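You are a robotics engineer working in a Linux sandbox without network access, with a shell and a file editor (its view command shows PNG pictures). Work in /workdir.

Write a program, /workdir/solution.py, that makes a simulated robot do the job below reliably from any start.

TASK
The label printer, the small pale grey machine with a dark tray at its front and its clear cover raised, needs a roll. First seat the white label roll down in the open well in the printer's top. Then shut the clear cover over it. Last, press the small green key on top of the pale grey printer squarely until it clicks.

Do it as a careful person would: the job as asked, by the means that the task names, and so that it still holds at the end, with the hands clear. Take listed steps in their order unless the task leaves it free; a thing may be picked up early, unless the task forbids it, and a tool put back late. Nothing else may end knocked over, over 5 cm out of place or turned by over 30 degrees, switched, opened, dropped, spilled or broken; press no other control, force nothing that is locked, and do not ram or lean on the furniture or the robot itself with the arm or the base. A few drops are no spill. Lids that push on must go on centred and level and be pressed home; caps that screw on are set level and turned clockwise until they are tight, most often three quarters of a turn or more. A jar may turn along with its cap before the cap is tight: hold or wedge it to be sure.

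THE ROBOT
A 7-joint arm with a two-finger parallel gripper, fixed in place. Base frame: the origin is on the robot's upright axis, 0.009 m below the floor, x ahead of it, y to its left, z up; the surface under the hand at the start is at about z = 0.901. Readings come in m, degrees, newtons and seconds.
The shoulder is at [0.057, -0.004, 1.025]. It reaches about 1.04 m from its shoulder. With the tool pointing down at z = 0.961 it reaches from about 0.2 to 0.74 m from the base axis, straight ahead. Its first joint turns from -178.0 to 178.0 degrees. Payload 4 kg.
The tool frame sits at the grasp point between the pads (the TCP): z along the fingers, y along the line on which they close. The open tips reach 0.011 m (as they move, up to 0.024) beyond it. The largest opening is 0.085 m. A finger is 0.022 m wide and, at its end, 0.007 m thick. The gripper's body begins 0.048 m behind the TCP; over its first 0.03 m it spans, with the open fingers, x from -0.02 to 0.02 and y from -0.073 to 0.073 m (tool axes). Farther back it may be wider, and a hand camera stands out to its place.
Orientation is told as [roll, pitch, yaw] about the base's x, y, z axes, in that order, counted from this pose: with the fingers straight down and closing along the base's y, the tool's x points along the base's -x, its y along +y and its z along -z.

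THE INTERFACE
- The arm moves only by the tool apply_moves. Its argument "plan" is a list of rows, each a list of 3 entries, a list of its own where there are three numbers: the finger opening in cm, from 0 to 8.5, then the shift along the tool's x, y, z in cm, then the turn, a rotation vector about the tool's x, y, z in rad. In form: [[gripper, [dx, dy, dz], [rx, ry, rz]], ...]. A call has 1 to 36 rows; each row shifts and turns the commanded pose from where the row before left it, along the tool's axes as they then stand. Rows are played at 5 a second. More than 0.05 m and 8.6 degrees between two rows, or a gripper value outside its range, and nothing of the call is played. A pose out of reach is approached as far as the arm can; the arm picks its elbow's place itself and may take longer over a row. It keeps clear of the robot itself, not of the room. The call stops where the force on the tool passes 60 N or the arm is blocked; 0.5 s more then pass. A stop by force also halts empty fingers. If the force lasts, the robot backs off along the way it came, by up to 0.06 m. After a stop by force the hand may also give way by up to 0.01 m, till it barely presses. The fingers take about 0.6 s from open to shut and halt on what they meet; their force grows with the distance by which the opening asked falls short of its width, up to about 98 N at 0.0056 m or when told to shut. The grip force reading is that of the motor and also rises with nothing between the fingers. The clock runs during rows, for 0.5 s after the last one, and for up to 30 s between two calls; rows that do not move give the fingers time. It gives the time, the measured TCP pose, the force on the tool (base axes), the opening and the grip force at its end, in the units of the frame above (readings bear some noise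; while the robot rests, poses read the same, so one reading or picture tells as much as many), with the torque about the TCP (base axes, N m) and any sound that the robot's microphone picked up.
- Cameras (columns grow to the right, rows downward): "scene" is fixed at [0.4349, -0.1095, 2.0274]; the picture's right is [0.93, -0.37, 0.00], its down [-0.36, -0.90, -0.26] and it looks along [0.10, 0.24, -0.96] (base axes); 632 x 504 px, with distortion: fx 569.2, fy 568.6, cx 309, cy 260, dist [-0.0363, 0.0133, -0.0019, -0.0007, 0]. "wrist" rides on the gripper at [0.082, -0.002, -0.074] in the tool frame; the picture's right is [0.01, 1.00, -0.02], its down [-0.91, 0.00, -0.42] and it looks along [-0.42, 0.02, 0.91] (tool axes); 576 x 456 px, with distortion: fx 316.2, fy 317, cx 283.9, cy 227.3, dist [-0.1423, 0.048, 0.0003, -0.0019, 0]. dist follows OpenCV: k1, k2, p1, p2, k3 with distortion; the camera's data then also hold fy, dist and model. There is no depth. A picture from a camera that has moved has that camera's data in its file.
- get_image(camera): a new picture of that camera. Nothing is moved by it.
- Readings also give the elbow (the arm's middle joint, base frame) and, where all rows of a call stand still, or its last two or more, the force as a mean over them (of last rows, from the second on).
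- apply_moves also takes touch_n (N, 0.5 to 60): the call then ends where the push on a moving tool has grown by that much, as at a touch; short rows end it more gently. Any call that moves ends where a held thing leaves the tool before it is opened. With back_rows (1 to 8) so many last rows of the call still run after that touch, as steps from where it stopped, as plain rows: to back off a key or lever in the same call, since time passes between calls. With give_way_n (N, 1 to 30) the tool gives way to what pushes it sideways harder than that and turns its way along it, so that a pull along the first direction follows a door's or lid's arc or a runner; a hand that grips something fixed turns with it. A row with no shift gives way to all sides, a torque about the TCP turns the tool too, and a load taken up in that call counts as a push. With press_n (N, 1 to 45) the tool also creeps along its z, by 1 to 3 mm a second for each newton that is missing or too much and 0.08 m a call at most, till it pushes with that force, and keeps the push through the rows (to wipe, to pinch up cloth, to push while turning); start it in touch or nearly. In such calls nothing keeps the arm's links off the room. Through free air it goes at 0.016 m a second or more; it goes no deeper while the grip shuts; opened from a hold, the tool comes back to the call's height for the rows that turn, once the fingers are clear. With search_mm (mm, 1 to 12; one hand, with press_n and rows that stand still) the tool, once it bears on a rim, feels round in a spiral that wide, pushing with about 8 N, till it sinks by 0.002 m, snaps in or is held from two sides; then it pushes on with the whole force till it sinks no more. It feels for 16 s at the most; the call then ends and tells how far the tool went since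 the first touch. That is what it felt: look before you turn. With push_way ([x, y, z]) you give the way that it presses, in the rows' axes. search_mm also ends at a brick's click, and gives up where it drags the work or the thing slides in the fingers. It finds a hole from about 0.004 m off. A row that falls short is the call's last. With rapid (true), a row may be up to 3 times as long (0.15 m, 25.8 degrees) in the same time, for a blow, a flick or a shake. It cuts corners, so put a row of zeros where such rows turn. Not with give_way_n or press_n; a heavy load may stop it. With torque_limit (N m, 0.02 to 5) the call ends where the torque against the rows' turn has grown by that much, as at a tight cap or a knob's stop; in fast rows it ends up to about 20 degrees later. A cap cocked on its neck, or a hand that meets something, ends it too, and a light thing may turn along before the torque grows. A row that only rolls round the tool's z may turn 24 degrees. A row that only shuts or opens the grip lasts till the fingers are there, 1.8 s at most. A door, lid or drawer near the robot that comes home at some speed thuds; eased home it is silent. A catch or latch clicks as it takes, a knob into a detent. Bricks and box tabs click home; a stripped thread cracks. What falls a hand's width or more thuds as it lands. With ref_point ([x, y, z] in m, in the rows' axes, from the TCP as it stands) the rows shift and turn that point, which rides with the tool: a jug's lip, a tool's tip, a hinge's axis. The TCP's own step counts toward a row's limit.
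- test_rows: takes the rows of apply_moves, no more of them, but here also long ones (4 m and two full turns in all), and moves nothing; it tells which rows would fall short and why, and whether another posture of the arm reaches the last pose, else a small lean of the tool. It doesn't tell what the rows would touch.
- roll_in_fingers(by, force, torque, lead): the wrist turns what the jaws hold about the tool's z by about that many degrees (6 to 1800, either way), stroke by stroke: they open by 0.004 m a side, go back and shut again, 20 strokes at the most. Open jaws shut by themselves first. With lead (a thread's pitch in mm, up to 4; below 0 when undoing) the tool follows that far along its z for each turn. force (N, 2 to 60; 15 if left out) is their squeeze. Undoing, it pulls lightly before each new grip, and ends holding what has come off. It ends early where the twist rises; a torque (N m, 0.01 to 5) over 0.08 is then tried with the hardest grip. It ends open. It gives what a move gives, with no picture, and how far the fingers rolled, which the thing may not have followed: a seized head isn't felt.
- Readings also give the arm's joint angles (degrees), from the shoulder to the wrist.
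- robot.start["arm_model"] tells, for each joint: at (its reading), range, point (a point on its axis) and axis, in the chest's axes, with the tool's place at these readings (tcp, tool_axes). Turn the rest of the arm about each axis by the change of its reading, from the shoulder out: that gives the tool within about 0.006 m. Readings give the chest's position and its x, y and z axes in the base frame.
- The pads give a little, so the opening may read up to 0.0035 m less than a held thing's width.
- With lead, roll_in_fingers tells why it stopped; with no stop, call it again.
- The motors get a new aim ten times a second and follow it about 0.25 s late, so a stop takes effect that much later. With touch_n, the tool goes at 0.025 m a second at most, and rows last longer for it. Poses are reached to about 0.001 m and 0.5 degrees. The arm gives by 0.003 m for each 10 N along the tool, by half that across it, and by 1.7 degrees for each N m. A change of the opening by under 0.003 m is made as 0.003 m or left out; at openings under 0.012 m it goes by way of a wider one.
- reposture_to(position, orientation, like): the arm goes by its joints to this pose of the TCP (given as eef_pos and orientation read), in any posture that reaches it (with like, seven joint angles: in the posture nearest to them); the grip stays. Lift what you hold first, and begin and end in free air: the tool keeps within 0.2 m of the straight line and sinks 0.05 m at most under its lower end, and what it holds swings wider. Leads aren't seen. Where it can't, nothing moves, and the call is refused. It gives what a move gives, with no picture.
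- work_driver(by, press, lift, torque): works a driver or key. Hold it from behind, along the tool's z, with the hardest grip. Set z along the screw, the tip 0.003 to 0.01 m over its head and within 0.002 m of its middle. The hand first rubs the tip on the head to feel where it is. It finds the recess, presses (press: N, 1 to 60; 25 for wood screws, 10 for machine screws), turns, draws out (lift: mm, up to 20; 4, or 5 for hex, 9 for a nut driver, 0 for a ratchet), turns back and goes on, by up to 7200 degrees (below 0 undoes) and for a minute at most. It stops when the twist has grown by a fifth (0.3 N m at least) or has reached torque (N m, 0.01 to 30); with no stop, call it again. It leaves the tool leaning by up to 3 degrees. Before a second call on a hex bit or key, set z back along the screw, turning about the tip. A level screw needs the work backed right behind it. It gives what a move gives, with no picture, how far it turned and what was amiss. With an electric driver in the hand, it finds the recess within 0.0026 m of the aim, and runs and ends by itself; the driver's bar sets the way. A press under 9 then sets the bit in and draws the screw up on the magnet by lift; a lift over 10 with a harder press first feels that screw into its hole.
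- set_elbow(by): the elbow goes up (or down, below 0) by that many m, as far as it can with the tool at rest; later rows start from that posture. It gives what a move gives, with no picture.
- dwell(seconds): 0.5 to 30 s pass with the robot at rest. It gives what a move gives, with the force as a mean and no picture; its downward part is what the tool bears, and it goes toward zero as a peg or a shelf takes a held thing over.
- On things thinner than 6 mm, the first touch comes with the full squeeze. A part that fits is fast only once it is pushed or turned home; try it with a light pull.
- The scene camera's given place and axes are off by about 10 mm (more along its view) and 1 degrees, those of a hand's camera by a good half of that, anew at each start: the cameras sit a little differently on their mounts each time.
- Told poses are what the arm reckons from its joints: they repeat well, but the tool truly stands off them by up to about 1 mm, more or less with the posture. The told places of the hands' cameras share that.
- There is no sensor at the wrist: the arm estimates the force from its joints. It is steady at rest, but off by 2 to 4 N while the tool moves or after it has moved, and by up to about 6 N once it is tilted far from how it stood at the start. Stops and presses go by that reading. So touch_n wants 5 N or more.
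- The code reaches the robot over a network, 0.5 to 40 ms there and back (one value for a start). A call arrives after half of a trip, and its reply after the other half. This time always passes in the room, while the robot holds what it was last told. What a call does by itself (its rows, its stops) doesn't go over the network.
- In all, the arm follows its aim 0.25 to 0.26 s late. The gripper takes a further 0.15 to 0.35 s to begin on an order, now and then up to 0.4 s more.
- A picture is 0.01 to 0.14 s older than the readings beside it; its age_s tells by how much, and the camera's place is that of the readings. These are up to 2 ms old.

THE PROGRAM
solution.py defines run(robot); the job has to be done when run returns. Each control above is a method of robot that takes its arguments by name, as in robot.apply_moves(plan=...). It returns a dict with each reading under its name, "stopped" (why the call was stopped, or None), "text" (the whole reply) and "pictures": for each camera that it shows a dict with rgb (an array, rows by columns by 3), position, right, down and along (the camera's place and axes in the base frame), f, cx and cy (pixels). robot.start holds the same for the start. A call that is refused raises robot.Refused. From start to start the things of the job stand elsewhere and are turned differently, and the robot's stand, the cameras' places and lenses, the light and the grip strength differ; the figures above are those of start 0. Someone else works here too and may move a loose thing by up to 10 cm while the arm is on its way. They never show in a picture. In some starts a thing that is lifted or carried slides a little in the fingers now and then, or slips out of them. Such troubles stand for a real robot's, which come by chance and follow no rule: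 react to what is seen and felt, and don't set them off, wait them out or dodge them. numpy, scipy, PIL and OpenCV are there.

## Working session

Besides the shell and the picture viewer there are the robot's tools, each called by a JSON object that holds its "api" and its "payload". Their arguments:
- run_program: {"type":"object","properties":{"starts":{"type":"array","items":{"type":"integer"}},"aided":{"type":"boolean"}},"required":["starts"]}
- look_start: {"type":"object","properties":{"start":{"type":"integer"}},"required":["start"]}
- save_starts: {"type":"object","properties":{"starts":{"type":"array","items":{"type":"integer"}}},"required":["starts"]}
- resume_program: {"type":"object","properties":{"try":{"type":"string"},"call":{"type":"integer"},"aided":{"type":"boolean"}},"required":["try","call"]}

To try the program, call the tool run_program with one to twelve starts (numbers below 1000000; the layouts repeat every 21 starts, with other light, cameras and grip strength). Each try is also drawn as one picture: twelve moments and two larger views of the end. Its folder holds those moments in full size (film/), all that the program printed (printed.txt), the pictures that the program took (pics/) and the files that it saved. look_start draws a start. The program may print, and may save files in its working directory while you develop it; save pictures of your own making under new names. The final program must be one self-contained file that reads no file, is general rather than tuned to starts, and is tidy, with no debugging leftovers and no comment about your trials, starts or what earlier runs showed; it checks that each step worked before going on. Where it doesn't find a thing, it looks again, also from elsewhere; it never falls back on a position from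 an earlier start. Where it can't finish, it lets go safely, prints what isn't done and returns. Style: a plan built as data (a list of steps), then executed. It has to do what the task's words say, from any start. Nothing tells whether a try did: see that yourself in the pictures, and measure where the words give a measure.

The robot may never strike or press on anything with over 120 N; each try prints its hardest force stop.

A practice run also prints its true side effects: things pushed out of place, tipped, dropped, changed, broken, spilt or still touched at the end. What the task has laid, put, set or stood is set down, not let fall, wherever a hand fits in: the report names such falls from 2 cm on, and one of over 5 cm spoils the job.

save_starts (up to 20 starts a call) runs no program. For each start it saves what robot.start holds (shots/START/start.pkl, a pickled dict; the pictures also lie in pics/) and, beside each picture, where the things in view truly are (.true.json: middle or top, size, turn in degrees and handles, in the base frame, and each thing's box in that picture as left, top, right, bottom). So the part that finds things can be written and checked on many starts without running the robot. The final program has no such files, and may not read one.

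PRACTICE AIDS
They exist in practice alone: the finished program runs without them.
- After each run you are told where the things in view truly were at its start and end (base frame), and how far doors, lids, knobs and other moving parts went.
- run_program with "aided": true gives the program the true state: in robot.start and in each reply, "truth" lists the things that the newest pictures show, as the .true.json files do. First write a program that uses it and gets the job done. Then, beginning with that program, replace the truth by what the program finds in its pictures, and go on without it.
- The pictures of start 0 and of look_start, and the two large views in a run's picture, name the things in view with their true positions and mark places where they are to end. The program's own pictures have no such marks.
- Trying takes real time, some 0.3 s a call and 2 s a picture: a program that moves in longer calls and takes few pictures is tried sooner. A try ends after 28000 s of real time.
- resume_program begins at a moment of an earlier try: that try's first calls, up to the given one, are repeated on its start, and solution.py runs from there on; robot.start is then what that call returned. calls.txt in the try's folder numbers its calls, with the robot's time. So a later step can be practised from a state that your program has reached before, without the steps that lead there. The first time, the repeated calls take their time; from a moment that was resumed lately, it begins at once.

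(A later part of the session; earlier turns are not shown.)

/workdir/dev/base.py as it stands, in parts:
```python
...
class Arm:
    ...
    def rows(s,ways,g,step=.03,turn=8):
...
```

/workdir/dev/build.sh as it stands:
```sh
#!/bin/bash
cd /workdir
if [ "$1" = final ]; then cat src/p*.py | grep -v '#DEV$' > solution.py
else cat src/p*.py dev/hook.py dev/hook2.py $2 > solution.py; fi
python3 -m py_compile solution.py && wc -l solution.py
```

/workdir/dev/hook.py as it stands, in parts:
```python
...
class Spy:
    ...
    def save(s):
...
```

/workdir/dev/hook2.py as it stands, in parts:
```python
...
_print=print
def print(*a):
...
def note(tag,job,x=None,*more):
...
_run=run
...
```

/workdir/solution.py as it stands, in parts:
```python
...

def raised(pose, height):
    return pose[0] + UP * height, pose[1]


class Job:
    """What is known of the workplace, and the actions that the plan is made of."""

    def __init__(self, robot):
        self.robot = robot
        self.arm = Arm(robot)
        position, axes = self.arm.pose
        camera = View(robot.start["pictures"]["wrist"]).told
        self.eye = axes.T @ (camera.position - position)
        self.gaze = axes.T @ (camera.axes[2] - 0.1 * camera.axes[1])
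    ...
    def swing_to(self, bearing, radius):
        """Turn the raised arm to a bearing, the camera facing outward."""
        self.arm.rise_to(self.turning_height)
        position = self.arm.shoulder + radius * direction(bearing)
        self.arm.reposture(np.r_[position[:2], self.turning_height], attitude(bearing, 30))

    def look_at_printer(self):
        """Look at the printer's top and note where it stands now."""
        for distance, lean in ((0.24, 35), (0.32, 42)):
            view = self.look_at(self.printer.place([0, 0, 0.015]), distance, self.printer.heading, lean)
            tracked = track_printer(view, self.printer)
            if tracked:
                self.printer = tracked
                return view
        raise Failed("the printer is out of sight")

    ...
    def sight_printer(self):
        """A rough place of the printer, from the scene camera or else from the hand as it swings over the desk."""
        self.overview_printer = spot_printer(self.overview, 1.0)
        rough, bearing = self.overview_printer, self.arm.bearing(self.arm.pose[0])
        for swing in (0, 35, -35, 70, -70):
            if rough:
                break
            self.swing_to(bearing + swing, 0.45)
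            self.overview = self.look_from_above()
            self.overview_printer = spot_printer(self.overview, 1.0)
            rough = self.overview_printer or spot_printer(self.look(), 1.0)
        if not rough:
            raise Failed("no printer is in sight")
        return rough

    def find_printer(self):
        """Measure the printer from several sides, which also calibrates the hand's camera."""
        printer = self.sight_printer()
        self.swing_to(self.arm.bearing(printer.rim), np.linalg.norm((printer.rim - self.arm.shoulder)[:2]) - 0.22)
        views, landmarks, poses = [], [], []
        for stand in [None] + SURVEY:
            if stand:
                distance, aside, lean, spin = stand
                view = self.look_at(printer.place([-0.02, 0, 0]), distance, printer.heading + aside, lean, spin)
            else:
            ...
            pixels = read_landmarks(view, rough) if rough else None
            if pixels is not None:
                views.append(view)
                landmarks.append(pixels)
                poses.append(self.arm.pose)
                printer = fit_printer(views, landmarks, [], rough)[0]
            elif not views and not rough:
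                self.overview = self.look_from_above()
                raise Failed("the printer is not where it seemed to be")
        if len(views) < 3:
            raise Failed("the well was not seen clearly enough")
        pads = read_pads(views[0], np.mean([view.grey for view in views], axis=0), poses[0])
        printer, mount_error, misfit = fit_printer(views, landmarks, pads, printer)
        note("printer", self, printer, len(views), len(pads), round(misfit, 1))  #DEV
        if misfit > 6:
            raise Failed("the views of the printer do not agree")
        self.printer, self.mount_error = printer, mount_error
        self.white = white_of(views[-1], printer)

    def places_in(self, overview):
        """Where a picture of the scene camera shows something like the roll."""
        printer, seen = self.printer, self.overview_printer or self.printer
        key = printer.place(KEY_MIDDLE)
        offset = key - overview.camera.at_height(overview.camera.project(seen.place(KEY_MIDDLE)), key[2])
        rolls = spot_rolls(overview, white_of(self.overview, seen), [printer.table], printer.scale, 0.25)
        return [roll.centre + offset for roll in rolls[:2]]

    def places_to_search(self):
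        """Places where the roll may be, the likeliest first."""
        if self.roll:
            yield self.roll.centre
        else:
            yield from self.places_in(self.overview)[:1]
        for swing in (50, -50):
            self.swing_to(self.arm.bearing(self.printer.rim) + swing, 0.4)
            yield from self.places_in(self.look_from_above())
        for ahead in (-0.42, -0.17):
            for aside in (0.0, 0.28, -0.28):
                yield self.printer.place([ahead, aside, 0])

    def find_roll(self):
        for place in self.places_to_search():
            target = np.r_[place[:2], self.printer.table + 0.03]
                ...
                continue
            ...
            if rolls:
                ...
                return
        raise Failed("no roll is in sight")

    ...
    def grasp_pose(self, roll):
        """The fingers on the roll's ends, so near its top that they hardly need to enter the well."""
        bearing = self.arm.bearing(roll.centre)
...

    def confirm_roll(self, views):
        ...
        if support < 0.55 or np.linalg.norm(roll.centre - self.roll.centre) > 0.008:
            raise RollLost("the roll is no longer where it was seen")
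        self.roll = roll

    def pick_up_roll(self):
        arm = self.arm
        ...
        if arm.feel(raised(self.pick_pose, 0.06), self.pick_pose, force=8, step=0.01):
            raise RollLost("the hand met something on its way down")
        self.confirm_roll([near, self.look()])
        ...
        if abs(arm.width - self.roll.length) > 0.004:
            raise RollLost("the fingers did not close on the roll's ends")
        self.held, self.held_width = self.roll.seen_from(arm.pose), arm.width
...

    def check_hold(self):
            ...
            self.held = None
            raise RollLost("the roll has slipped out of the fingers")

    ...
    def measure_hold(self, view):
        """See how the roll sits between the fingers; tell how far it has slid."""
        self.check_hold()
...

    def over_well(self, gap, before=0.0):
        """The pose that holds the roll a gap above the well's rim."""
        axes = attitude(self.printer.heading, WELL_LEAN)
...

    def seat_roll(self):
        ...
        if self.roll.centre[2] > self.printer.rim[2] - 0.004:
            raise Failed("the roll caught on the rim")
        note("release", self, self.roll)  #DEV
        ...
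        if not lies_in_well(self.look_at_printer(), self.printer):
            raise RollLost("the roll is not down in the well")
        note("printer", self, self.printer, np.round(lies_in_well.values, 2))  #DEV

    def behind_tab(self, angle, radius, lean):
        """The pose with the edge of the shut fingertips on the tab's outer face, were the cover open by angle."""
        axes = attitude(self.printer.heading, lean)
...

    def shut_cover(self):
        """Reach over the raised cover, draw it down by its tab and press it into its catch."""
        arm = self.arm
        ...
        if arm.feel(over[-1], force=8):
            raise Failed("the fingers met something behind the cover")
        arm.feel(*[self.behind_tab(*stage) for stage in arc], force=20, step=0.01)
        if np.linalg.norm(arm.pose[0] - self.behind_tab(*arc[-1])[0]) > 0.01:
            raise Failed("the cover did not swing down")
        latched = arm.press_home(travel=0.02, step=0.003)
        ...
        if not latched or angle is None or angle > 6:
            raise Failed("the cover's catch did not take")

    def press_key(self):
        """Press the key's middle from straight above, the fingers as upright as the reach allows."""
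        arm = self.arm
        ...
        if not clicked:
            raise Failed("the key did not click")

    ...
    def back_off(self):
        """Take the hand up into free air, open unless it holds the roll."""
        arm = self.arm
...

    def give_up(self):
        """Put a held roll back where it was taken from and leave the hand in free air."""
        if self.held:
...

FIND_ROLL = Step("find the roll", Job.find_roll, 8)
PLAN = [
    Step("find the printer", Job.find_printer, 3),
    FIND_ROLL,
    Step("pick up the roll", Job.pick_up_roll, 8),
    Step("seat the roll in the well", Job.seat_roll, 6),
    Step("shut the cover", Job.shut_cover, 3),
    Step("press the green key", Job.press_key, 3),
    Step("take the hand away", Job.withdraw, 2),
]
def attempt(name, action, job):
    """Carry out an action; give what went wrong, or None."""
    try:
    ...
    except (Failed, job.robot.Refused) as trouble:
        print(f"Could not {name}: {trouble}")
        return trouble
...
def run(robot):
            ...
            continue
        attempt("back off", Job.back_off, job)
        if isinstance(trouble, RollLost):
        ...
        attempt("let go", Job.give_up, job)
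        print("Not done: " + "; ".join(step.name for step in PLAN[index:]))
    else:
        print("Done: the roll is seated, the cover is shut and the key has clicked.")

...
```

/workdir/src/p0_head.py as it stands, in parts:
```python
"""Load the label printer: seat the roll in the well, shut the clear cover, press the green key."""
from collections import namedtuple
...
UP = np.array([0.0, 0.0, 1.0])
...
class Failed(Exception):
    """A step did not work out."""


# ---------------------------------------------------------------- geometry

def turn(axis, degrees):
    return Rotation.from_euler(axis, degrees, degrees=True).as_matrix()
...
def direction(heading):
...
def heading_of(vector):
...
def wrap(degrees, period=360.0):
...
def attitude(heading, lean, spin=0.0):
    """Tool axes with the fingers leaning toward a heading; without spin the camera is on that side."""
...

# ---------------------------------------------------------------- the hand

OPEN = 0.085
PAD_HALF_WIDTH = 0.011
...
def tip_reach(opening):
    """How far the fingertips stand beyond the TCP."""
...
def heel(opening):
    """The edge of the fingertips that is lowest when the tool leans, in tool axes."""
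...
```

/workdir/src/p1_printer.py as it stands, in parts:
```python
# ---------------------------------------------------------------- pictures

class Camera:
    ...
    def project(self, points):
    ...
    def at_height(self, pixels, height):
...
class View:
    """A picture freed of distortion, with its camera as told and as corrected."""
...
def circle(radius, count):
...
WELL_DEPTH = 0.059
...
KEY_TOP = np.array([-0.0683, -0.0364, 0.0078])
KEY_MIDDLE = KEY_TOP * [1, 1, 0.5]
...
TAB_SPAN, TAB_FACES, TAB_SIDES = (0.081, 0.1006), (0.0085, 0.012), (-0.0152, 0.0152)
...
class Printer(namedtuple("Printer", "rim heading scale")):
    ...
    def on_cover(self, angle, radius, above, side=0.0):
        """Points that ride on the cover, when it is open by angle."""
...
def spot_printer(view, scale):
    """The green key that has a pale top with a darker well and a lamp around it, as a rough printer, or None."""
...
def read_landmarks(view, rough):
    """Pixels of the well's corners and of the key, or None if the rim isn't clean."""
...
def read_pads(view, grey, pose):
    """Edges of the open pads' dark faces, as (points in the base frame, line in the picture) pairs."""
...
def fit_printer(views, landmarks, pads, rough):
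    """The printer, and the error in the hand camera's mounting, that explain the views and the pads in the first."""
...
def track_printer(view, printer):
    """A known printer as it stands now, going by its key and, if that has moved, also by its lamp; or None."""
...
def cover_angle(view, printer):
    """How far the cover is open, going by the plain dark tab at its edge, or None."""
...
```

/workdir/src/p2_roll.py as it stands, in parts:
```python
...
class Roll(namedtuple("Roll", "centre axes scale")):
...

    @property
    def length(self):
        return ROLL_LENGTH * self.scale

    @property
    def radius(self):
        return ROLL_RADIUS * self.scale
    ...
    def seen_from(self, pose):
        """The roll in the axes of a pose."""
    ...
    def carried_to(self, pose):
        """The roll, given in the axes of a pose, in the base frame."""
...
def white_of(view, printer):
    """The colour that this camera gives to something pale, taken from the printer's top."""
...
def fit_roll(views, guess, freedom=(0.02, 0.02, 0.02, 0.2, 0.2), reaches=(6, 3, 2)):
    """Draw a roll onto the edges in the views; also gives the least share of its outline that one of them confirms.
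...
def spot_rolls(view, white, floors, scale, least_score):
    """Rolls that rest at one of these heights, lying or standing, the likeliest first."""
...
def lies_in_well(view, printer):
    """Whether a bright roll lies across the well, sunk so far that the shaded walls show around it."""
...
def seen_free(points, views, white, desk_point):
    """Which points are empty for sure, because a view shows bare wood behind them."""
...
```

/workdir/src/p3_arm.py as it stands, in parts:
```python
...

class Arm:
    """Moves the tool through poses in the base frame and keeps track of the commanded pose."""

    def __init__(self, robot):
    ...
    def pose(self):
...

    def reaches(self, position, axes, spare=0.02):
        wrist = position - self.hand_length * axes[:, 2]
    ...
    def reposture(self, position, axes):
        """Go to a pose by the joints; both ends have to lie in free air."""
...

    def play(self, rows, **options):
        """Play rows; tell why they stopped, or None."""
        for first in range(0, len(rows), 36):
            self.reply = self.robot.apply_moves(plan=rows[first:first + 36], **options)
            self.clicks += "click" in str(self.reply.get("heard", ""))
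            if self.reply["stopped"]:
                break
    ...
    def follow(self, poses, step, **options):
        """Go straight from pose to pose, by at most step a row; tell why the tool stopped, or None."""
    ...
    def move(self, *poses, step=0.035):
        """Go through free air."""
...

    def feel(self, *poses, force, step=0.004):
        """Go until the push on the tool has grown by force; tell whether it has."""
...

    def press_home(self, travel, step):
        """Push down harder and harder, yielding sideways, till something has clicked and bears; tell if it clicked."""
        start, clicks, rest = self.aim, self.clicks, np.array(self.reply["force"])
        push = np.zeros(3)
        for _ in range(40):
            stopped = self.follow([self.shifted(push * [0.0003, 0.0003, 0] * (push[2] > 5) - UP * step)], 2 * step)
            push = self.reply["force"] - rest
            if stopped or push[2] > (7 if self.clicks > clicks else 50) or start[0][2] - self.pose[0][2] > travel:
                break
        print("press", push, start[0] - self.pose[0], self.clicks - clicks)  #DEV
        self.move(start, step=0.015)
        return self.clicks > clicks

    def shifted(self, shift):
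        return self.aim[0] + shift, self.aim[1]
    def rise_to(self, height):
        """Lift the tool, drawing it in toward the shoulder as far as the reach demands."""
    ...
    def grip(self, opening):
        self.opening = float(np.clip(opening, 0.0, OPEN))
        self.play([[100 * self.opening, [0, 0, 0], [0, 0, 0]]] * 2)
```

View /workdir/pics/m1.png

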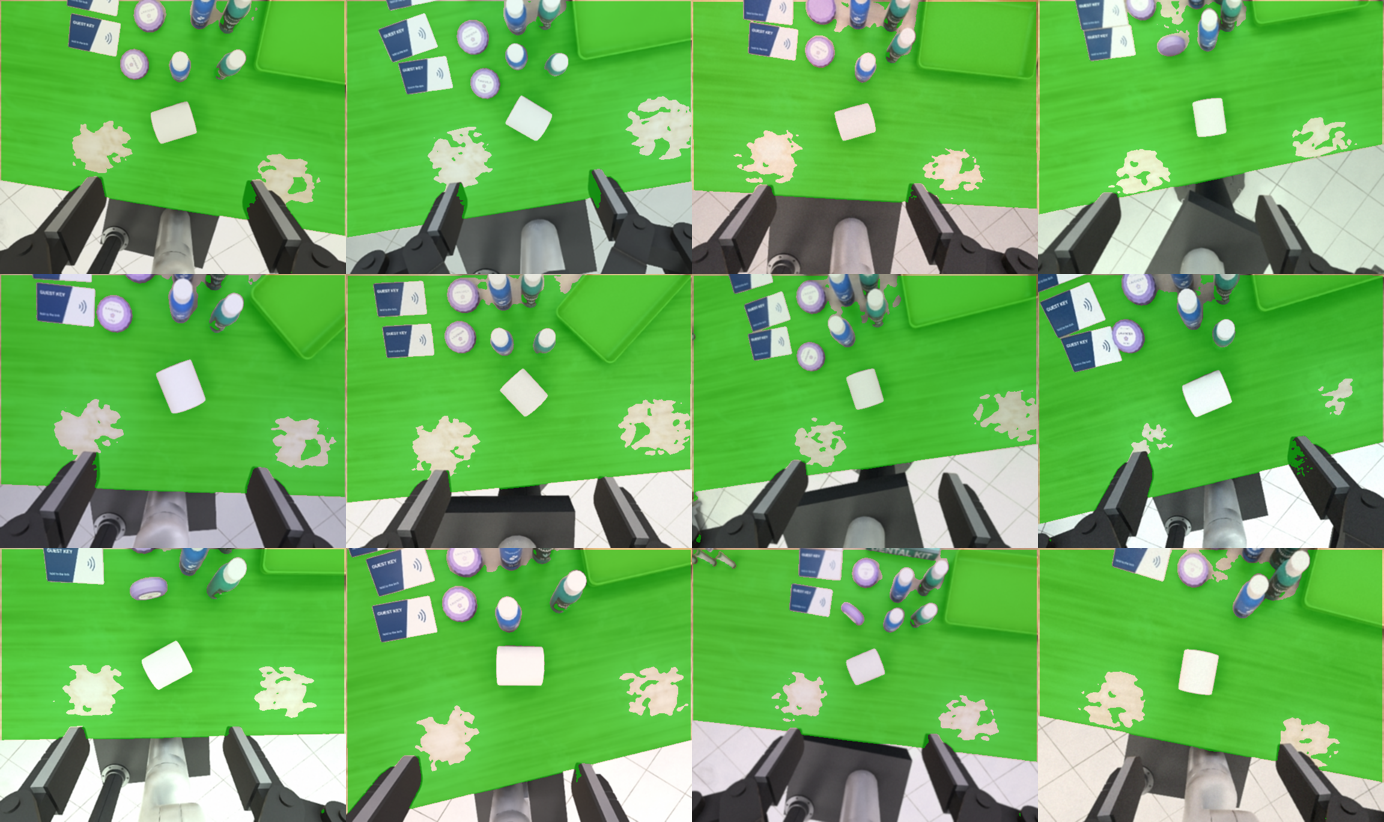

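```bash
cd /workdir && python3 - <<'E'
p=open('src/p0_head.py').read()
p=p.replace('''    """A step did not work out."""
''','''    """A step did not work out."""


class RollLost(Failed):
    """The roll is neither in the hand nor where it should be."""
''')
p=p.replace('''

# ---------------------------------------------------------------- the hand''','''

def raised(pose, height):
    return pose[0] + UP * height, pose[1]


# ---------------------------------------------------------------- the hand''')
p=p.rstrip()+'''


def hand_points(opening):
    """Points just outside the fingers, the knuckles and the body of the hand, in tool axes."""
    tip, half = tip_reach(opening), opening / 2
    sections = [(0.012, half + 0.008, tip), (0.012, half + 0.015, tip - 0.008), (0.014, half + 0.018, tip - 0.03),
                (0.02, 0.068, tip - 0.046), (0.02, 0.074, -0.07), (0.053, 0.02, -0.08), (0.047, 0.03, -0.15)]
    return np.array([[across * x, side * y, z] for x, y, z in sections for across in (-1, 0, 1) for side in (-1, 1)])


'''
open('src/p0_head.py','w').write(p)

p=open('src/p3_arm.py').read()
p=p.replace('''            self.reply = self.robot.apply_moves(plan=rows[first:first + 36], **options)
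            self.clicks += "click" in str(self.reply.get("heard", ""))
''','''            self.reply = self.listen(self.robot.apply_moves(plan=rows[first:first + 36], **options))
''')
p=p.replace('''    def play(self''','''    def listen(self, reply):
        self.clicks += "click" in str(reply.get("heard", ""))
        return reply

    def picture(self, camera):
        return self.listen(self.robot.get_image(camera=camera))["pictures"][camera]

    def play(self''')
a=p.index('    def press_home'); b=p.index('    def shifted')
p=p[:a]+'''    def press_home(self, travel, step):
        """Push down harder and harder, yielding sideways, till a click has been heard and the thing bears; ease off."""
        start, rest, push = self.aim, np.array(self.reply["force"]), np.zeros(3)
        for _ in range(40):
            sideways = push * [0.0003, 0.0003, 0] * (push[2] > 5)
            stopped = self.follow([self.shifted(sideways - UP * step)], 2 * step)
            push = self.reply["force"] - rest
            enough = LIGHT_PUSH if self.clicks else HARDEST_PUSH
            if stopped or push[2] > enough or start[0][2] - self.pose[0][2] > travel:
                break
        print("press", push, start[0] - self.pose[0], self.clicks)  #DEV
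        self.move(start, step=0.015)

'''+p[b:]
p=p.replace('''the arm

class Arm''','''the arm

LIGHT_PUSH, HARDEST_PUSH = 8, 52


class Arm''').replace('def feel(self, *poses, force, step','def feel(self, *poses, force=LIGHT_PUSH, step')
open('src/p3_arm.py','w').write(p)
E
cat > src/p4_job.py <<'E'
# ---------------------------------------------------------------- the job

WELL_LEAN, CATCH_LEAN, TIPPING_LEAN = 30, 38, 55
GRIP_DEPTH = 0.017
GRIP_CLEARANCE, GRIP_SQUEEZE = 0.012, 0.007
# Viewpoints around the printer: distance, heading off the printer's own, lean, spin.
SURVEY = [(0.36, 0, 35, 0), (0.29, 0, 35, 0), (0.25, 25, 30, -70), (0.23, 0, 35, 0), (0.25, -25, 30, 70)]


class Job:
    """What is known of the workplace, and the actions that the plan is made of."""

    def __init__(self, robot):
        self.arm = Arm(robot)
        position, axes = self.arm.pose
        camera = View(robot.start["pictures"]["wrist"]).told
        self.eye = axes.T @ (camera.position - position)
        self.gaze = axes.T @ (camera.axes[2] - 0.1 * camera.axes[1])
        self.turning_height = max(position[2], self.arm.shoulder[2] + 0.175)
        self.mount_error = np.zeros(6)
        self.overview = View(robot.start["pictures"]["scene"])
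        self.overview_printer = self.printer = self.white = None
        self.roll = self.roll_view = None
        self.held = self.held_width = self.pick_pose = None
        self.seated = self.latched = False

    # ---- looking

    def look(self):
        return View(self.arm.picture("wrist"), self.mount_error)

    def look_at(self, target, distance, heading, lean, spin=0.0):
        """Bring the hand's camera to a distance from the target, leaning otherwise if the reach demands, and look."""
        for change in sorted(range(-20, 31, 2), key=abs):
            axes = attitude(heading, lean + change, spin)
            position = target - axes @ (self.eye + distance * self.gaze)
            if self.arm.reaches(position, axes):
                self.arm.move((position, axes))
                break
        return self.look()

    def swing_to(self, bearing, radius):
        """Turn the raised arm to a bearing, the camera facing outward."""
        self.arm.rise_to(self.turning_height)
        position = self.arm.shoulder + radius * direction(bearing)
        self.arm.reposture(np.r_[position[:2], self.turning_height], attitude(bearing, 30))

    def look_at_printer(self):
        """Look at the printer's top and note where it stands now."""
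        for distance, lean in ((0.24, 35), (0.32, 42)):
            view = self.look_at(self.printer.place([0, 0, 0.015]), distance, self.printer.heading, lean)
            tracked = track_printer(view, self.printer)
            if tracked:
                self.printer = tracked
                return view
        raise Failed("the printer is out of sight")

    # ---- finding the printer

    def sight_printer(self):
        """A rough place of the printer, from the scene camera or else from the hand as it swings over the desk."""
        rough = self.overview_printer = spot_printer(self.overview, 1.0) if self.overview else None
        bearing = self.arm.bearing(self.arm.rest_pose[0])
        for swing in (0, 35, -35, 70, -70):
            if not rough:
                self.swing_to(bearing + swing, 0.45)
                self.overview = View(self.arm.picture("scene"))
                self.overview_printer = spot_printer(self.overview, 1.0)
                rough = spot_printer(self.look(), 1.0) or self.overview_printer
        if not rough:
            raise Failed("no printer is in sight")
        return rough

    def find_printer(self):
        """Measure the printer from several sides, which also calibrates the hand's camera."""
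        printer = self.sight_printer()
        self.swing_to(self.arm.bearing(printer.rim), self.arm.radius(printer.rim) - 0.22)
        printer = spot_printer(self.look(), 1.0)
        if not printer:
            self.overview = None
            raise Failed("the printer is not where it seemed to be")
        views, landmarks, poses = [], [], []
        for distance, aside, lean, spin in SURVEY:
            view = self.look_at(printer.place([-0.02, 0, 0]), distance, printer.heading + aside, lean, spin)
            rough = spot_printer(view, printer.scale)
            pixels = read_landmarks(view, rough) if rough else None
            if pixels is not None:
                views.append(view)
                landmarks.append(pixels)
                poses.append(self.arm.pose)
                printer = fit_printer(views, landmarks, [], rough)[0]
        if len(views) < 3:
            raise Failed("the well was not seen clearly enough")
        pads = read_pads(views[0], np.mean([view.grey for view in views], axis=0), poses[0])
        printer, mount_error, misfit = fit_printer(views, landmarks, pads, printer)
        note("printer", self, printer, len(views), len(pads), round(misfit, 1))  #DEV
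        if misfit > 6:
            printer, mount_error, misfit = fit_printer(views, landmarks, [], printer)
        if misfit > 6:
            raise Failed("the views of the printer do not agree")
        self.printer, self.mount_error = printer, mount_error
        self.white = white_of(views[-1], printer)

    # ---- finding the roll

    def places_in(self, overview):
        """Where a picture of the scene camera shows something like the roll."""
        printer, seen = self.printer, self.overview_printer or self.printer
        key = printer.place(KEY_MIDDLE)
        offset = key - overview.camera.at_height(overview.camera.project(seen.place(KEY_MIDDLE)), key[2])
        rolls = spot_rolls(overview, white_of(self.overview, seen), [printer.table], printer.scale, 0.25)
        return [roll.centre + offset for roll in rolls[:2]]

    def places_to_search(self):
        """Places where the roll may be, the likeliest first."""
        yield from [self.roll.centre] if self.roll else self.places_in(self.overview)[:1]
        for swing in (50, -50):
            self.swing_to(self.arm.bearing(self.printer.rim) + swing, 0.4)
            yield from self.places_in(View(self.arm.picture("scene")))
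        for ahead, aside in ((-0.42, -0.25), (-0.42, 0), (-0.42, 0.25), (-0.17, 0.25), (-0.17, 0), (-0.17, -0.25)):
            yield self.printer.place([ahead, aside, 0])

    def sight_roll(self, place):
        """Look for the roll around a place, on the desk or on what stands there; tell whether it is seen."""
        arm, printer = self.arm, self.printer
        by_printer = np.linalg.norm((place - printer.rim)[:2]) < 0.2
        target = np.r_[place[:2], printer.table + (0.08 if by_printer else 0.03)]
        view = self.look_at(target, 0.3, arm.bearing(target), 30 if by_printer else 15)
        for floors in ([printer.table], [printer.table + 0.025, printer.rim[2]]):
            rolls = spot_rolls(view, self.white, floors, printer.scale, 0.5)
            if rolls:
                self.roll, self.roll_view = rolls[0], view
                note("roll", self, self.roll, spot_rolls.scores, self.roll.upright)  #DEV
                return True
        return False

    def find_roll(self):
        if self.roll and np.linalg.norm((self.roll.centre - self.printer.rim)[:2]) < 0.1:
            self.seated = lies_in_well(self.look_at_printer(), self.printer)
            if self.seated:
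                return
        for place in self.places_to_search():
            if 0.1 < self.arm.radius(place) < 0.85 and self.sight_roll(place):
                if np.linalg.norm((self.roll.centre - place)[:2]) < 0.05 or self.sight_roll(self.roll.centre):
                    return
        raise Failed("no roll is in sight")

    # ---- taking the roll

    @property
    def travel_height(self):
        return self.printer.rim[2] + 0.085

    def aloft(self, pose):
        return raised(pose, max(self.travel_height - pose[0][2], 0.03))

    def outward(self, heading):
        """This heading or its opposite, whichever leads away from the arm at the roll."""
        bearing = self.arm.bearing(self.roll.centre)
        return bearing + wrap(heading - bearing, 180)

    def end_grasp(self, heading):
        """The fingers on the roll's ends, so near its top that they hardly need to enter the well."""
        roll = self.roll
        heading += wrap(roll.heading + 90 - heading, 180)
        in_hand = heel(roll.length) + attitude(0, WELL_LEAN).T @ [0.006, 0, GRIP_DEPTH - roll.radius]
        poses = [(roll.centre - axes @ in_hand, axes) for axes in (attitude(heading, lean) for lean in (12, 0, -12))]
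        return next((pose for pose in poses if self.arm.reaches(*pose)), poses[-1])

    def side_grasp(self, heading):
        """The fingers on the roll's round side: from above if it lies, aslant if it stands."""
        roll = self.roll
        axes = attitude(heading, TIPPING_LEAN if roll.upright else 0)
        grip_point = roll.centre + UP * (0.008 if roll.upright else 0.0)
        return grip_point - axes[:, 2] * (tip_reach(2 * roll.radius) - 0.009), axes

    def crowding(self, pose, width, views):
        """How many points of the opened hand, at this pose, lie where something may stand."""
        points = pose[0] + hand_points(width + GRIP_CLEARANCE) @ pose[1].T
        points = points[points[:, 2] < self.printer.rim[2]]
        return int(np.sum(~seen_free(points, views, self.white, np.r_[self.roll.centre[:2], self.printer.table])))

    def confirm_roll(self, views):
        roll, support = fit_roll(views, self.roll, (0.01, 0.01, 0.01, 0.1, 0.1), (8, 4, 2))
        note("roll", self, roll, round(support, 2))  #DEV
        if support < 0.55 or np.linalg.norm((roll.centre - self.roll.centre)[:2]) > 0.008:
            raise RollLost("the roll is no longer where it was seen")
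        self.roll = roll

    def take_roll(self, grasp, heading, width):
        """Go down around the roll, making sure on the way that it is still there, grip it and lift it."""
        arm = self.arm
        arm.move(raised(grasp(heading), 0.095))
        near = self.look()
        self.confirm_roll([self.roll_view, near])
        self.pick_pose = grasp(heading)
        arm.grip(width + GRIP_CLEARANCE)
        if arm.feel(raised(self.pick_pose, 0.07), self.pick_pose, step=0.01):
            raise RollLost("the hand met something on its way down")
        self.confirm_roll([near, self.look()])
        arm.grip(width - GRIP_SQUEEZE)
        note("width", self, arm.width - width)  #DEV
        if abs(arm.width - width) > 0.0045:
            raise RollLost("the fingers did not close on the roll")
        in_hand = self.roll.seen_from(arm.pose)
        self.held, self.held_width = in_hand._replace(centre=in_hand.centre * [1, 0, 1]), arm.width
        self.carry(self.aloft(arm.aim))

    def check_hold(self):
        if self.held:
            self.roll = self.held.carried_to(self.arm.pose)
        if not self.held or self.arm.width < (self.held_width + self.arm.opening) / 2:
            self.held = None
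            raise RollLost("the roll has slipped out of the fingers")

    def carry(self, *poses):
        try:
            self.arm.move(*poses, step=0.025)
        finally:
            self.check_hold()

    def release(self):
        self.arm.grip(self.arm.width + 0.005)
        self.held = None

    def set_down(self, pose):
        """Lower the held roll at a pose until the desk bears it, and leave it there."""
        self.carry(self.aloft(pose))
        self.arm.feel(raised(pose, -0.006), step=0.01)
        self.check_hold()
        self.release()
        self.back_off()

    def bare_place(self, views):
        """The nearest place on the desk with room for the roll and the fingers all around."""
        here = np.r_[self.roll.centre[:2], self.printer.table]
        places = here + np.vstack([circle(radius, 16) for radius in (0.01, 0.04, 0.07, 0.1, 0.14)])
        places = places[[self.arm.radius(place) > 0.25 for place in places]]
        patch = np.vstack([circle(radius, 24) for radius in (0.015, 0.03, 0.045, 0.06, 0.075)])
        points = places[:, None] + patch
        free = seen_free(points, views, self.white, here) | (np.linalg.norm(points - here, axis=2) < 0.045)
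        return places[np.argmax(free.mean(axis=1) - 0.1 * np.linalg.norm(places - here, axis=1))]

    def free_roll_ends(self):
        """If the roll stands on end or its ends are hemmed in, take it by its sides and lay it on bare desk."""
        roll, bearing = self.roll, self.arm.bearing(self.roll.centre)
        by_ends, views = self.end_grasp(bearing), [self.roll_view]
        note("crowd", self, self.crowding(by_ends, roll.length, views))  #DEV
        if not roll.upright and self.crowding(by_ends, roll.length, views) == 0:
            return
        views += [self.look_at(roll.centre, 0.3, bearing, 5, spin) for spin in (-75, 75)]
        headings = (bearing - 90, bearing + 90) if roll.upright else (self.outward(roll.heading),)
        crowding, heading = min((self.crowding(self.side_grasp(h), 2 * roll.radius, views), h) for h in headings)
        note("crowd", self, self.crowding(by_ends, roll.length, views), crowding)  #DEV
        if not roll.upright and self.crowding(by_ends, roll.length, views) <= crowding:
            return
        place = self.bare_place(views)
        self.take_roll(self.side_grasp, heading, 2 * roll.radius)
        sideways = bearing + np.copysign(90, wrap(heading - bearing))
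        axes = attitude(sideways, TIPPING_LEAN - 90 if roll.upright else 0)
        self.set_down((place + UP * roll.radius - axes @ self.held.centre, axes))
        if not self.sight_roll(place) or self.roll.upright:
            raise RollLost("the roll does not lie where it was laid")

    def pick_up_roll(self):
        self.take_roll(self.end_grasp, self.outward(self.roll.heading + 90), self.roll.length)
        self.held = self.held._replace(axes=turn("x", 90))
        self.measure_hold(self.look())

    def measure_hold(self, view):
        """See how the roll sits between the fingers; tell how far it has slid."""
        self.check_hold()
        fits = [fit_roll([view], self.roll._replace(centre=self.roll.centre - UP * sunk),
                         (0.004, 0.004, 0.001, 0.01, 0.01), (8, 4, 2)) for sunk in (0.0, 0.006, 0.012)]
        roll, support = max(fits, key=lambda fit: fit[1] - 10 * np.linalg.norm(fit[0].centre - self.roll.centre))
        slid = np.linalg.norm(roll.centre - self.roll.centre)
        note("held", self, roll, round(support, 2), (roll.centre - self.roll.centre).round(4))  #DEV
        if support < 0.6 or slid > 0.02:
            return 0.0
        self.held = self.held._replace(centre=roll.seen_from(self.arm.pose).centre * [1, 0, 1])
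        return slid

    # ---- at the printer

    def over_well(self, gap, before=0.0):
        """The pose that holds the roll a gap above the well's rim."""
        axes = attitude(self.printer.heading, WELL_LEAN)
        centre = self.printer.rim + UP * (self.held.radius + gap) - self.printer.back * before
        return centre - axes @ self.held.centre, axes

    def line_up(self):
        """Hold the roll just over the well, allowing for a slide in the fingers and for a shift of the printer."""
        for before in (0.15, 0.25):
            self.carry(self.over_well(0.035, before))
            view = self.look()
            self.measure_hold(view)
            tracked = track_printer(view, self.printer)
            if tracked:
                break
        else:
            raise Failed("the printer is out of sight")
        note("printer", self, tracked)  #DEV
        if np.linalg.norm(tracked.rim - self.printer.rim) > 0.0025:
            self.printer = tracked
        self.carry(self.over_well(0.035, 0.1), self.over_well(0.03, 0.02), self.over_well(0.014))
        for _ in range(3):
            view = self.look()
            slid, tracked = self.measure_hold(view), track_printer(view, self.printer)
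            if tracked and np.linalg.norm(tracked.rim - self.printer.rim) > 0.005:
                self.printer = tracked
                raise Failed("the printer has moved")
            if slid < 0.0015:
                break
            self.carry(self.over_well(0.014))

    def seat_roll(self):
        """Lower the roll into the well as far as the fingers go, and let go there."""
        arm = self.arm
        self.check_hold()
        self.line_up()
        arm.feel(self.over_well(0.006), self.over_well(-WELL_DEPTH * self.printer.scale - 0.004))
        self.check_hold()
        if self.roll.centre[2] > self.printer.rim[2] - 0.008:
            raise Failed("the roll caught on the rim")
        note("release", self, self.roll)  #DEV
        arm.move(arm.shifted(UP * 0.001))
        self.release()
        arm.move(arm.shifted(UP * 0.015), arm.shifted(UP * 0.05 - self.printer.back * 0.02))
        arm.grip(OPEN)
        self.seated = lies_in_well(self.look_at_printer(), self.printer)
        note("printer", self, self.printer, np.round(lies_in_well.values, 2))  #DEV
        if not self.seated:
            raise RollLost("the roll is not down in the well")

    def on_tab(self, angle, radius, lean):
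        """The pose with the edge of the shut fingertips on the tab's outer face, were the cover open by angle."""
        axes = attitude(self.printer.heading, lean)
        return self.printer.on_cover(angle, radius, TAB_FACES[1]) - axes @ heel(0.0), axes

    def draw_cover_down(self):
        """Reach over the raised cover, draw it down by its tab and press it into its catch."""
        arm = self.arm
        for lean in range(WELL_LEAN, 56, 2):
            over = [self.on_tab(angle, radius, lean)
                    for angle, radius in ((60, 0.135), (95, 0.118), (108, 0.112), (112, 0.088))]
            if all(arm.reaches(*pose) for pose in over):
                break
        arc = [self.on_tab(*stage) for stage in np.linspace([108, 0.088, lean], [8, 0.095, CATCH_LEAN], 21)]
        arm.grip(0.0)
        arm.move(*over[:-1])
        if arm.feel(over[-1]):
            raise Failed("the fingers met something behind the cover")
        arm.clicks = 0
        arm.feel(*arc, force=20, step=0.01)
        if np.linalg.norm(arm.pose[0] - arc[-1][0]) > 0.01:
            raise Failed("the cover did not swing down")
        arm.press_home(travel=0.02, step=0.003)
        self.latched = arm.clicks > 0
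        arm.move(arm.shifted(UP * 0.04))
        arm.grip(OPEN)

    def shut_cover(self):
        if not self.latched:
            self.draw_cover_down()
        angle = cover_angle(self.look_at_printer(), self.printer)
        note("printer", self, self.printer, angle)  #DEV
        if not self.latched or (angle is not None and angle > 8):
            self.latched = False
            raise Failed("the cover's catch did not take")

    def press_key(self):
        """Press the key's middle from straight above, the fingers as upright as the reach allows."""
        arm = self.arm
        for lean in range(0, 30):
            axes = attitude(self.printer.heading, lean, 90)
            on_key = self.printer.place(KEY_TOP) - axes[:, 2] * tip_reach(0.0), axes
            if arm.reaches(*raised(on_key, 0.015), spare=0.008):
                break
        before = on_key[0] + UP * 0.045 - self.printer.back * 0.02, axes
        arm.grip(0.0)
        arm.move(before, raised(on_key, 0.012))
        arm.clicks = 0
        arm.move(raised(on_key, 0.004))
        arm.press_home(travel=0.011, step=0.002)
        arm.move(raised(on_key, 0.012), before)
        if not arm.clicks:
            arm.grip(OPEN)
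            self.look_at_printer()
            raise Failed("the key did not click")

    def withdraw(self):
        place = self.printer.place([-0.17, 0, 0])
        self.arm.move((np.r_[place[:2], self.travel_height + 0.05], attitude(self.printer.heading, 20, 45)))
        self.arm.grip(OPEN)

    # ---- after a mishap

    def back_off(self):
        """Take the hand up into free air, open unless it holds the roll."""
        arm = self.arm
        if self.printer:
            if not self.held and arm.width > arm.opening + 0.001:
                self.release()
            arm.rise_to(self.travel_height)
        if not self.held:
            arm.grip(OPEN)

    def give_up(self):
        """Put a held roll back where it was taken from and leave the hand in free air."""
        if self.held:
            self.set_down(self.pick_pose)
        else:
            self.back_off()


# ---------------------------------------------------------------- the plan

Step = namedtuple("Step", "name action tries on_roll")

FIND_ROLL = Step("find the roll", Job.find_roll, 2, True)
PLAN = [
    Step("find the printer", Job.find_printer, 3, False),
    FIND_ROLL,
    Step("free the roll's ends", Job.free_roll_ends, 1, True),
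    Step("pick up the roll", Job.pick_up_roll, 1, True),
    Step("seat the roll in the well", Job.seat_roll, 4, True),
    Step("shut the cover", Job.shut_cover, 3, False),
    Step("press the green key", Job.press_key, 3, False),
    Step("take the hand away", Job.withdraw, 2, False),
]
FRESH_STARTS = 8


def attempt(name, action, job):
    """Carry out an action; give what went wrong, or None."""
    try:
        action(job)
    except Exception as trouble:
        print(f"Could not {name}: {trouble}")
        if not isinstance(trouble, Failed): __import__("traceback").print_exc(file=__import__("sys").stdout)  #DEV
        return trouble
    return None


def run(robot):
    """Work through the plan. A failed step is tried again; if the roll is lost, the work resumes at finding it."""
    job = Job(robot)
    index = failures = fresh_starts = 0
    while index < len(PLAN):
        step = PLAN[index]
        trouble = None if step.on_roll and job.seated else attempt(step.name, step.action, job)
        if trouble is None:
            index, failures = index + 1, 0
            continue
        attempt("back off", Job.back_off, job)
        failures += 1
        if failures < step.tries and not isinstance(trouble, RollLost):
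            continue
        attempt("let go", Job.give_up, job)
        if not step.on_roll or step is FIND_ROLL or fresh_starts == FRESH_STARTS:
            print("Not done: " + "; ".join(rest.name for rest in PLAN[index:]))
            return
        index, failures, fresh_starts = PLAN.index(FIND_ROLL), 0, fresh_starts + 1
    print("Done: the roll is seated, the cover is shut and the key has clicked.")
E
python3 - <<'E'
p=open('/workdir/src/p3_arm.py').read()
p=p.replace('''    def reaches(self''','''    def radius(self, point):
        return np.linalg.norm((point - self.shoulder)[:2])

    def reaches(self''')
p=p.replace('''        self.opening = float(np.clip(opening, 0.0, OPEN))
        self.play([[100 * self.opening, [0, 0, 0], [0, 0, 0]]] * 2)''','''        opening = float(np.clip(opening, 0.0, OPEN))
        if opening != self.opening:
            self.opening = opening
            self.play([[100 * opening, [0, 0, 0], [0, 0, 0]]] * 2)''')
open('/workdir/src/p3_arm.py','w').write(p)
p=open('/workdir/src/p2_roll.py').read()
p=p.replace('''    @property
    def upright''','''    @property
    def heading(self):
        return heading_of(self.axes[:, 2])

    @property
    def upright''')
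open('/workdir/src/p2_roll.py','w').write(p)
E
cat > dev/scen.py <<'E'

def truth(robot):
    T={}
    for n,k,r in robot.log:
        for t in r.get('truth',[]) or []:
            T[t['name'] if 'bottle' not in t['name'] else 'bottle%.2f%.2f'%tuple(t['centre'][:2])]=t
    return T
def scenario(robot):
    j=Job(robot); a=j.arm; j.find_printer(); j.find_roll(); P=j.printer
    kind=SCEN[min(SCEN,key=lambda s:abs(s-truth(robot)['label roll cover']['now']))]; _print('SCENARIO',kind)
    for k in range(5):
        try:
            r=j.roll; b=a.bearing(r.centre)
            if kind=='upright':
                j.take_roll(j.side_grasp,j.outward(r.heading),2*r.radius); A=attitude(b+np.copysign(90,wrap(j.outward(r.heading)-b)),0); h=heading_of(A[:,0])
                c=P.place([-.46,0,0]); c[2]=P.table+r.radius; j.set_down((c-A@j.held.centre,A)); j.find_roll()
                A=attitude(h,-35); j.take_roll(lambda _:(j.roll.centre-A[:,2]*.009,A),h,2*r.radius)
                A=attitude(h,55); c[2]=P.table+r.length/2; j.set_down((c-A@j.held.centre,A))
            elif kind=='bottle':
                B=[np.array(t['centre']) for n,t in truth(robot).items() if 'bottle' in n]; q=min(B,key=a.radius)
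                j.take_roll(j.side_grasp,j.outward(r.heading),2*r.radius); A=attitude(P.heading,0)
                c=q-P.back*(.015+r.length/2+.006); c[2]=P.table+r.radius; j.set_down((c-A@j.held.centre,A))
            else:
                j.pick_up_roll()
                if kind=='near': c=P.place([-.56,0,0]); c[2]=P.table+r.radius; A=attitude(P.heading,-10)
                if kind=='tray': c=np.array(truth(robot)['guest tray']['centre']); c[2]=P.table+r.radius; A=attitude(P.heading-30,12)
                if kind=='cards': c=P.place([-.25,.17,0]); c[2]=P.table+r.radius; A=attitude(P.heading+50,12)
                if kind=='ptray': c=P.place([-.135,0,0]); c[2]=P.table+r.radius; A=attitude(P.heading,25)
                j.set_down((c-A@j.held.centre,A))
            break
        except Failed as e: _print('scen',e); j.give_up(); j.find_roll()
    j.swing_to(a.bearing(P.rim)-20,.4); print('scenario ready'); return a.reply
def run(robot):
    robot=Spy(robot)
    try:
        last=scenario(robot); init=Job.__init__
        def again(self,r): init(self,r); self.arm.reply=last; self.arm.aim=self.arm.pose
        Job.__init__=again; _run(robot)
    finally: robot.save()
SCEN={91.5:'upright',97.5:'bottle',93.3:'near',89.8:'tray',90.3:'ptray',100:'cards'}
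E
dev/build.sh dev dev/scen.py
```

```text
1231 solution.py
```

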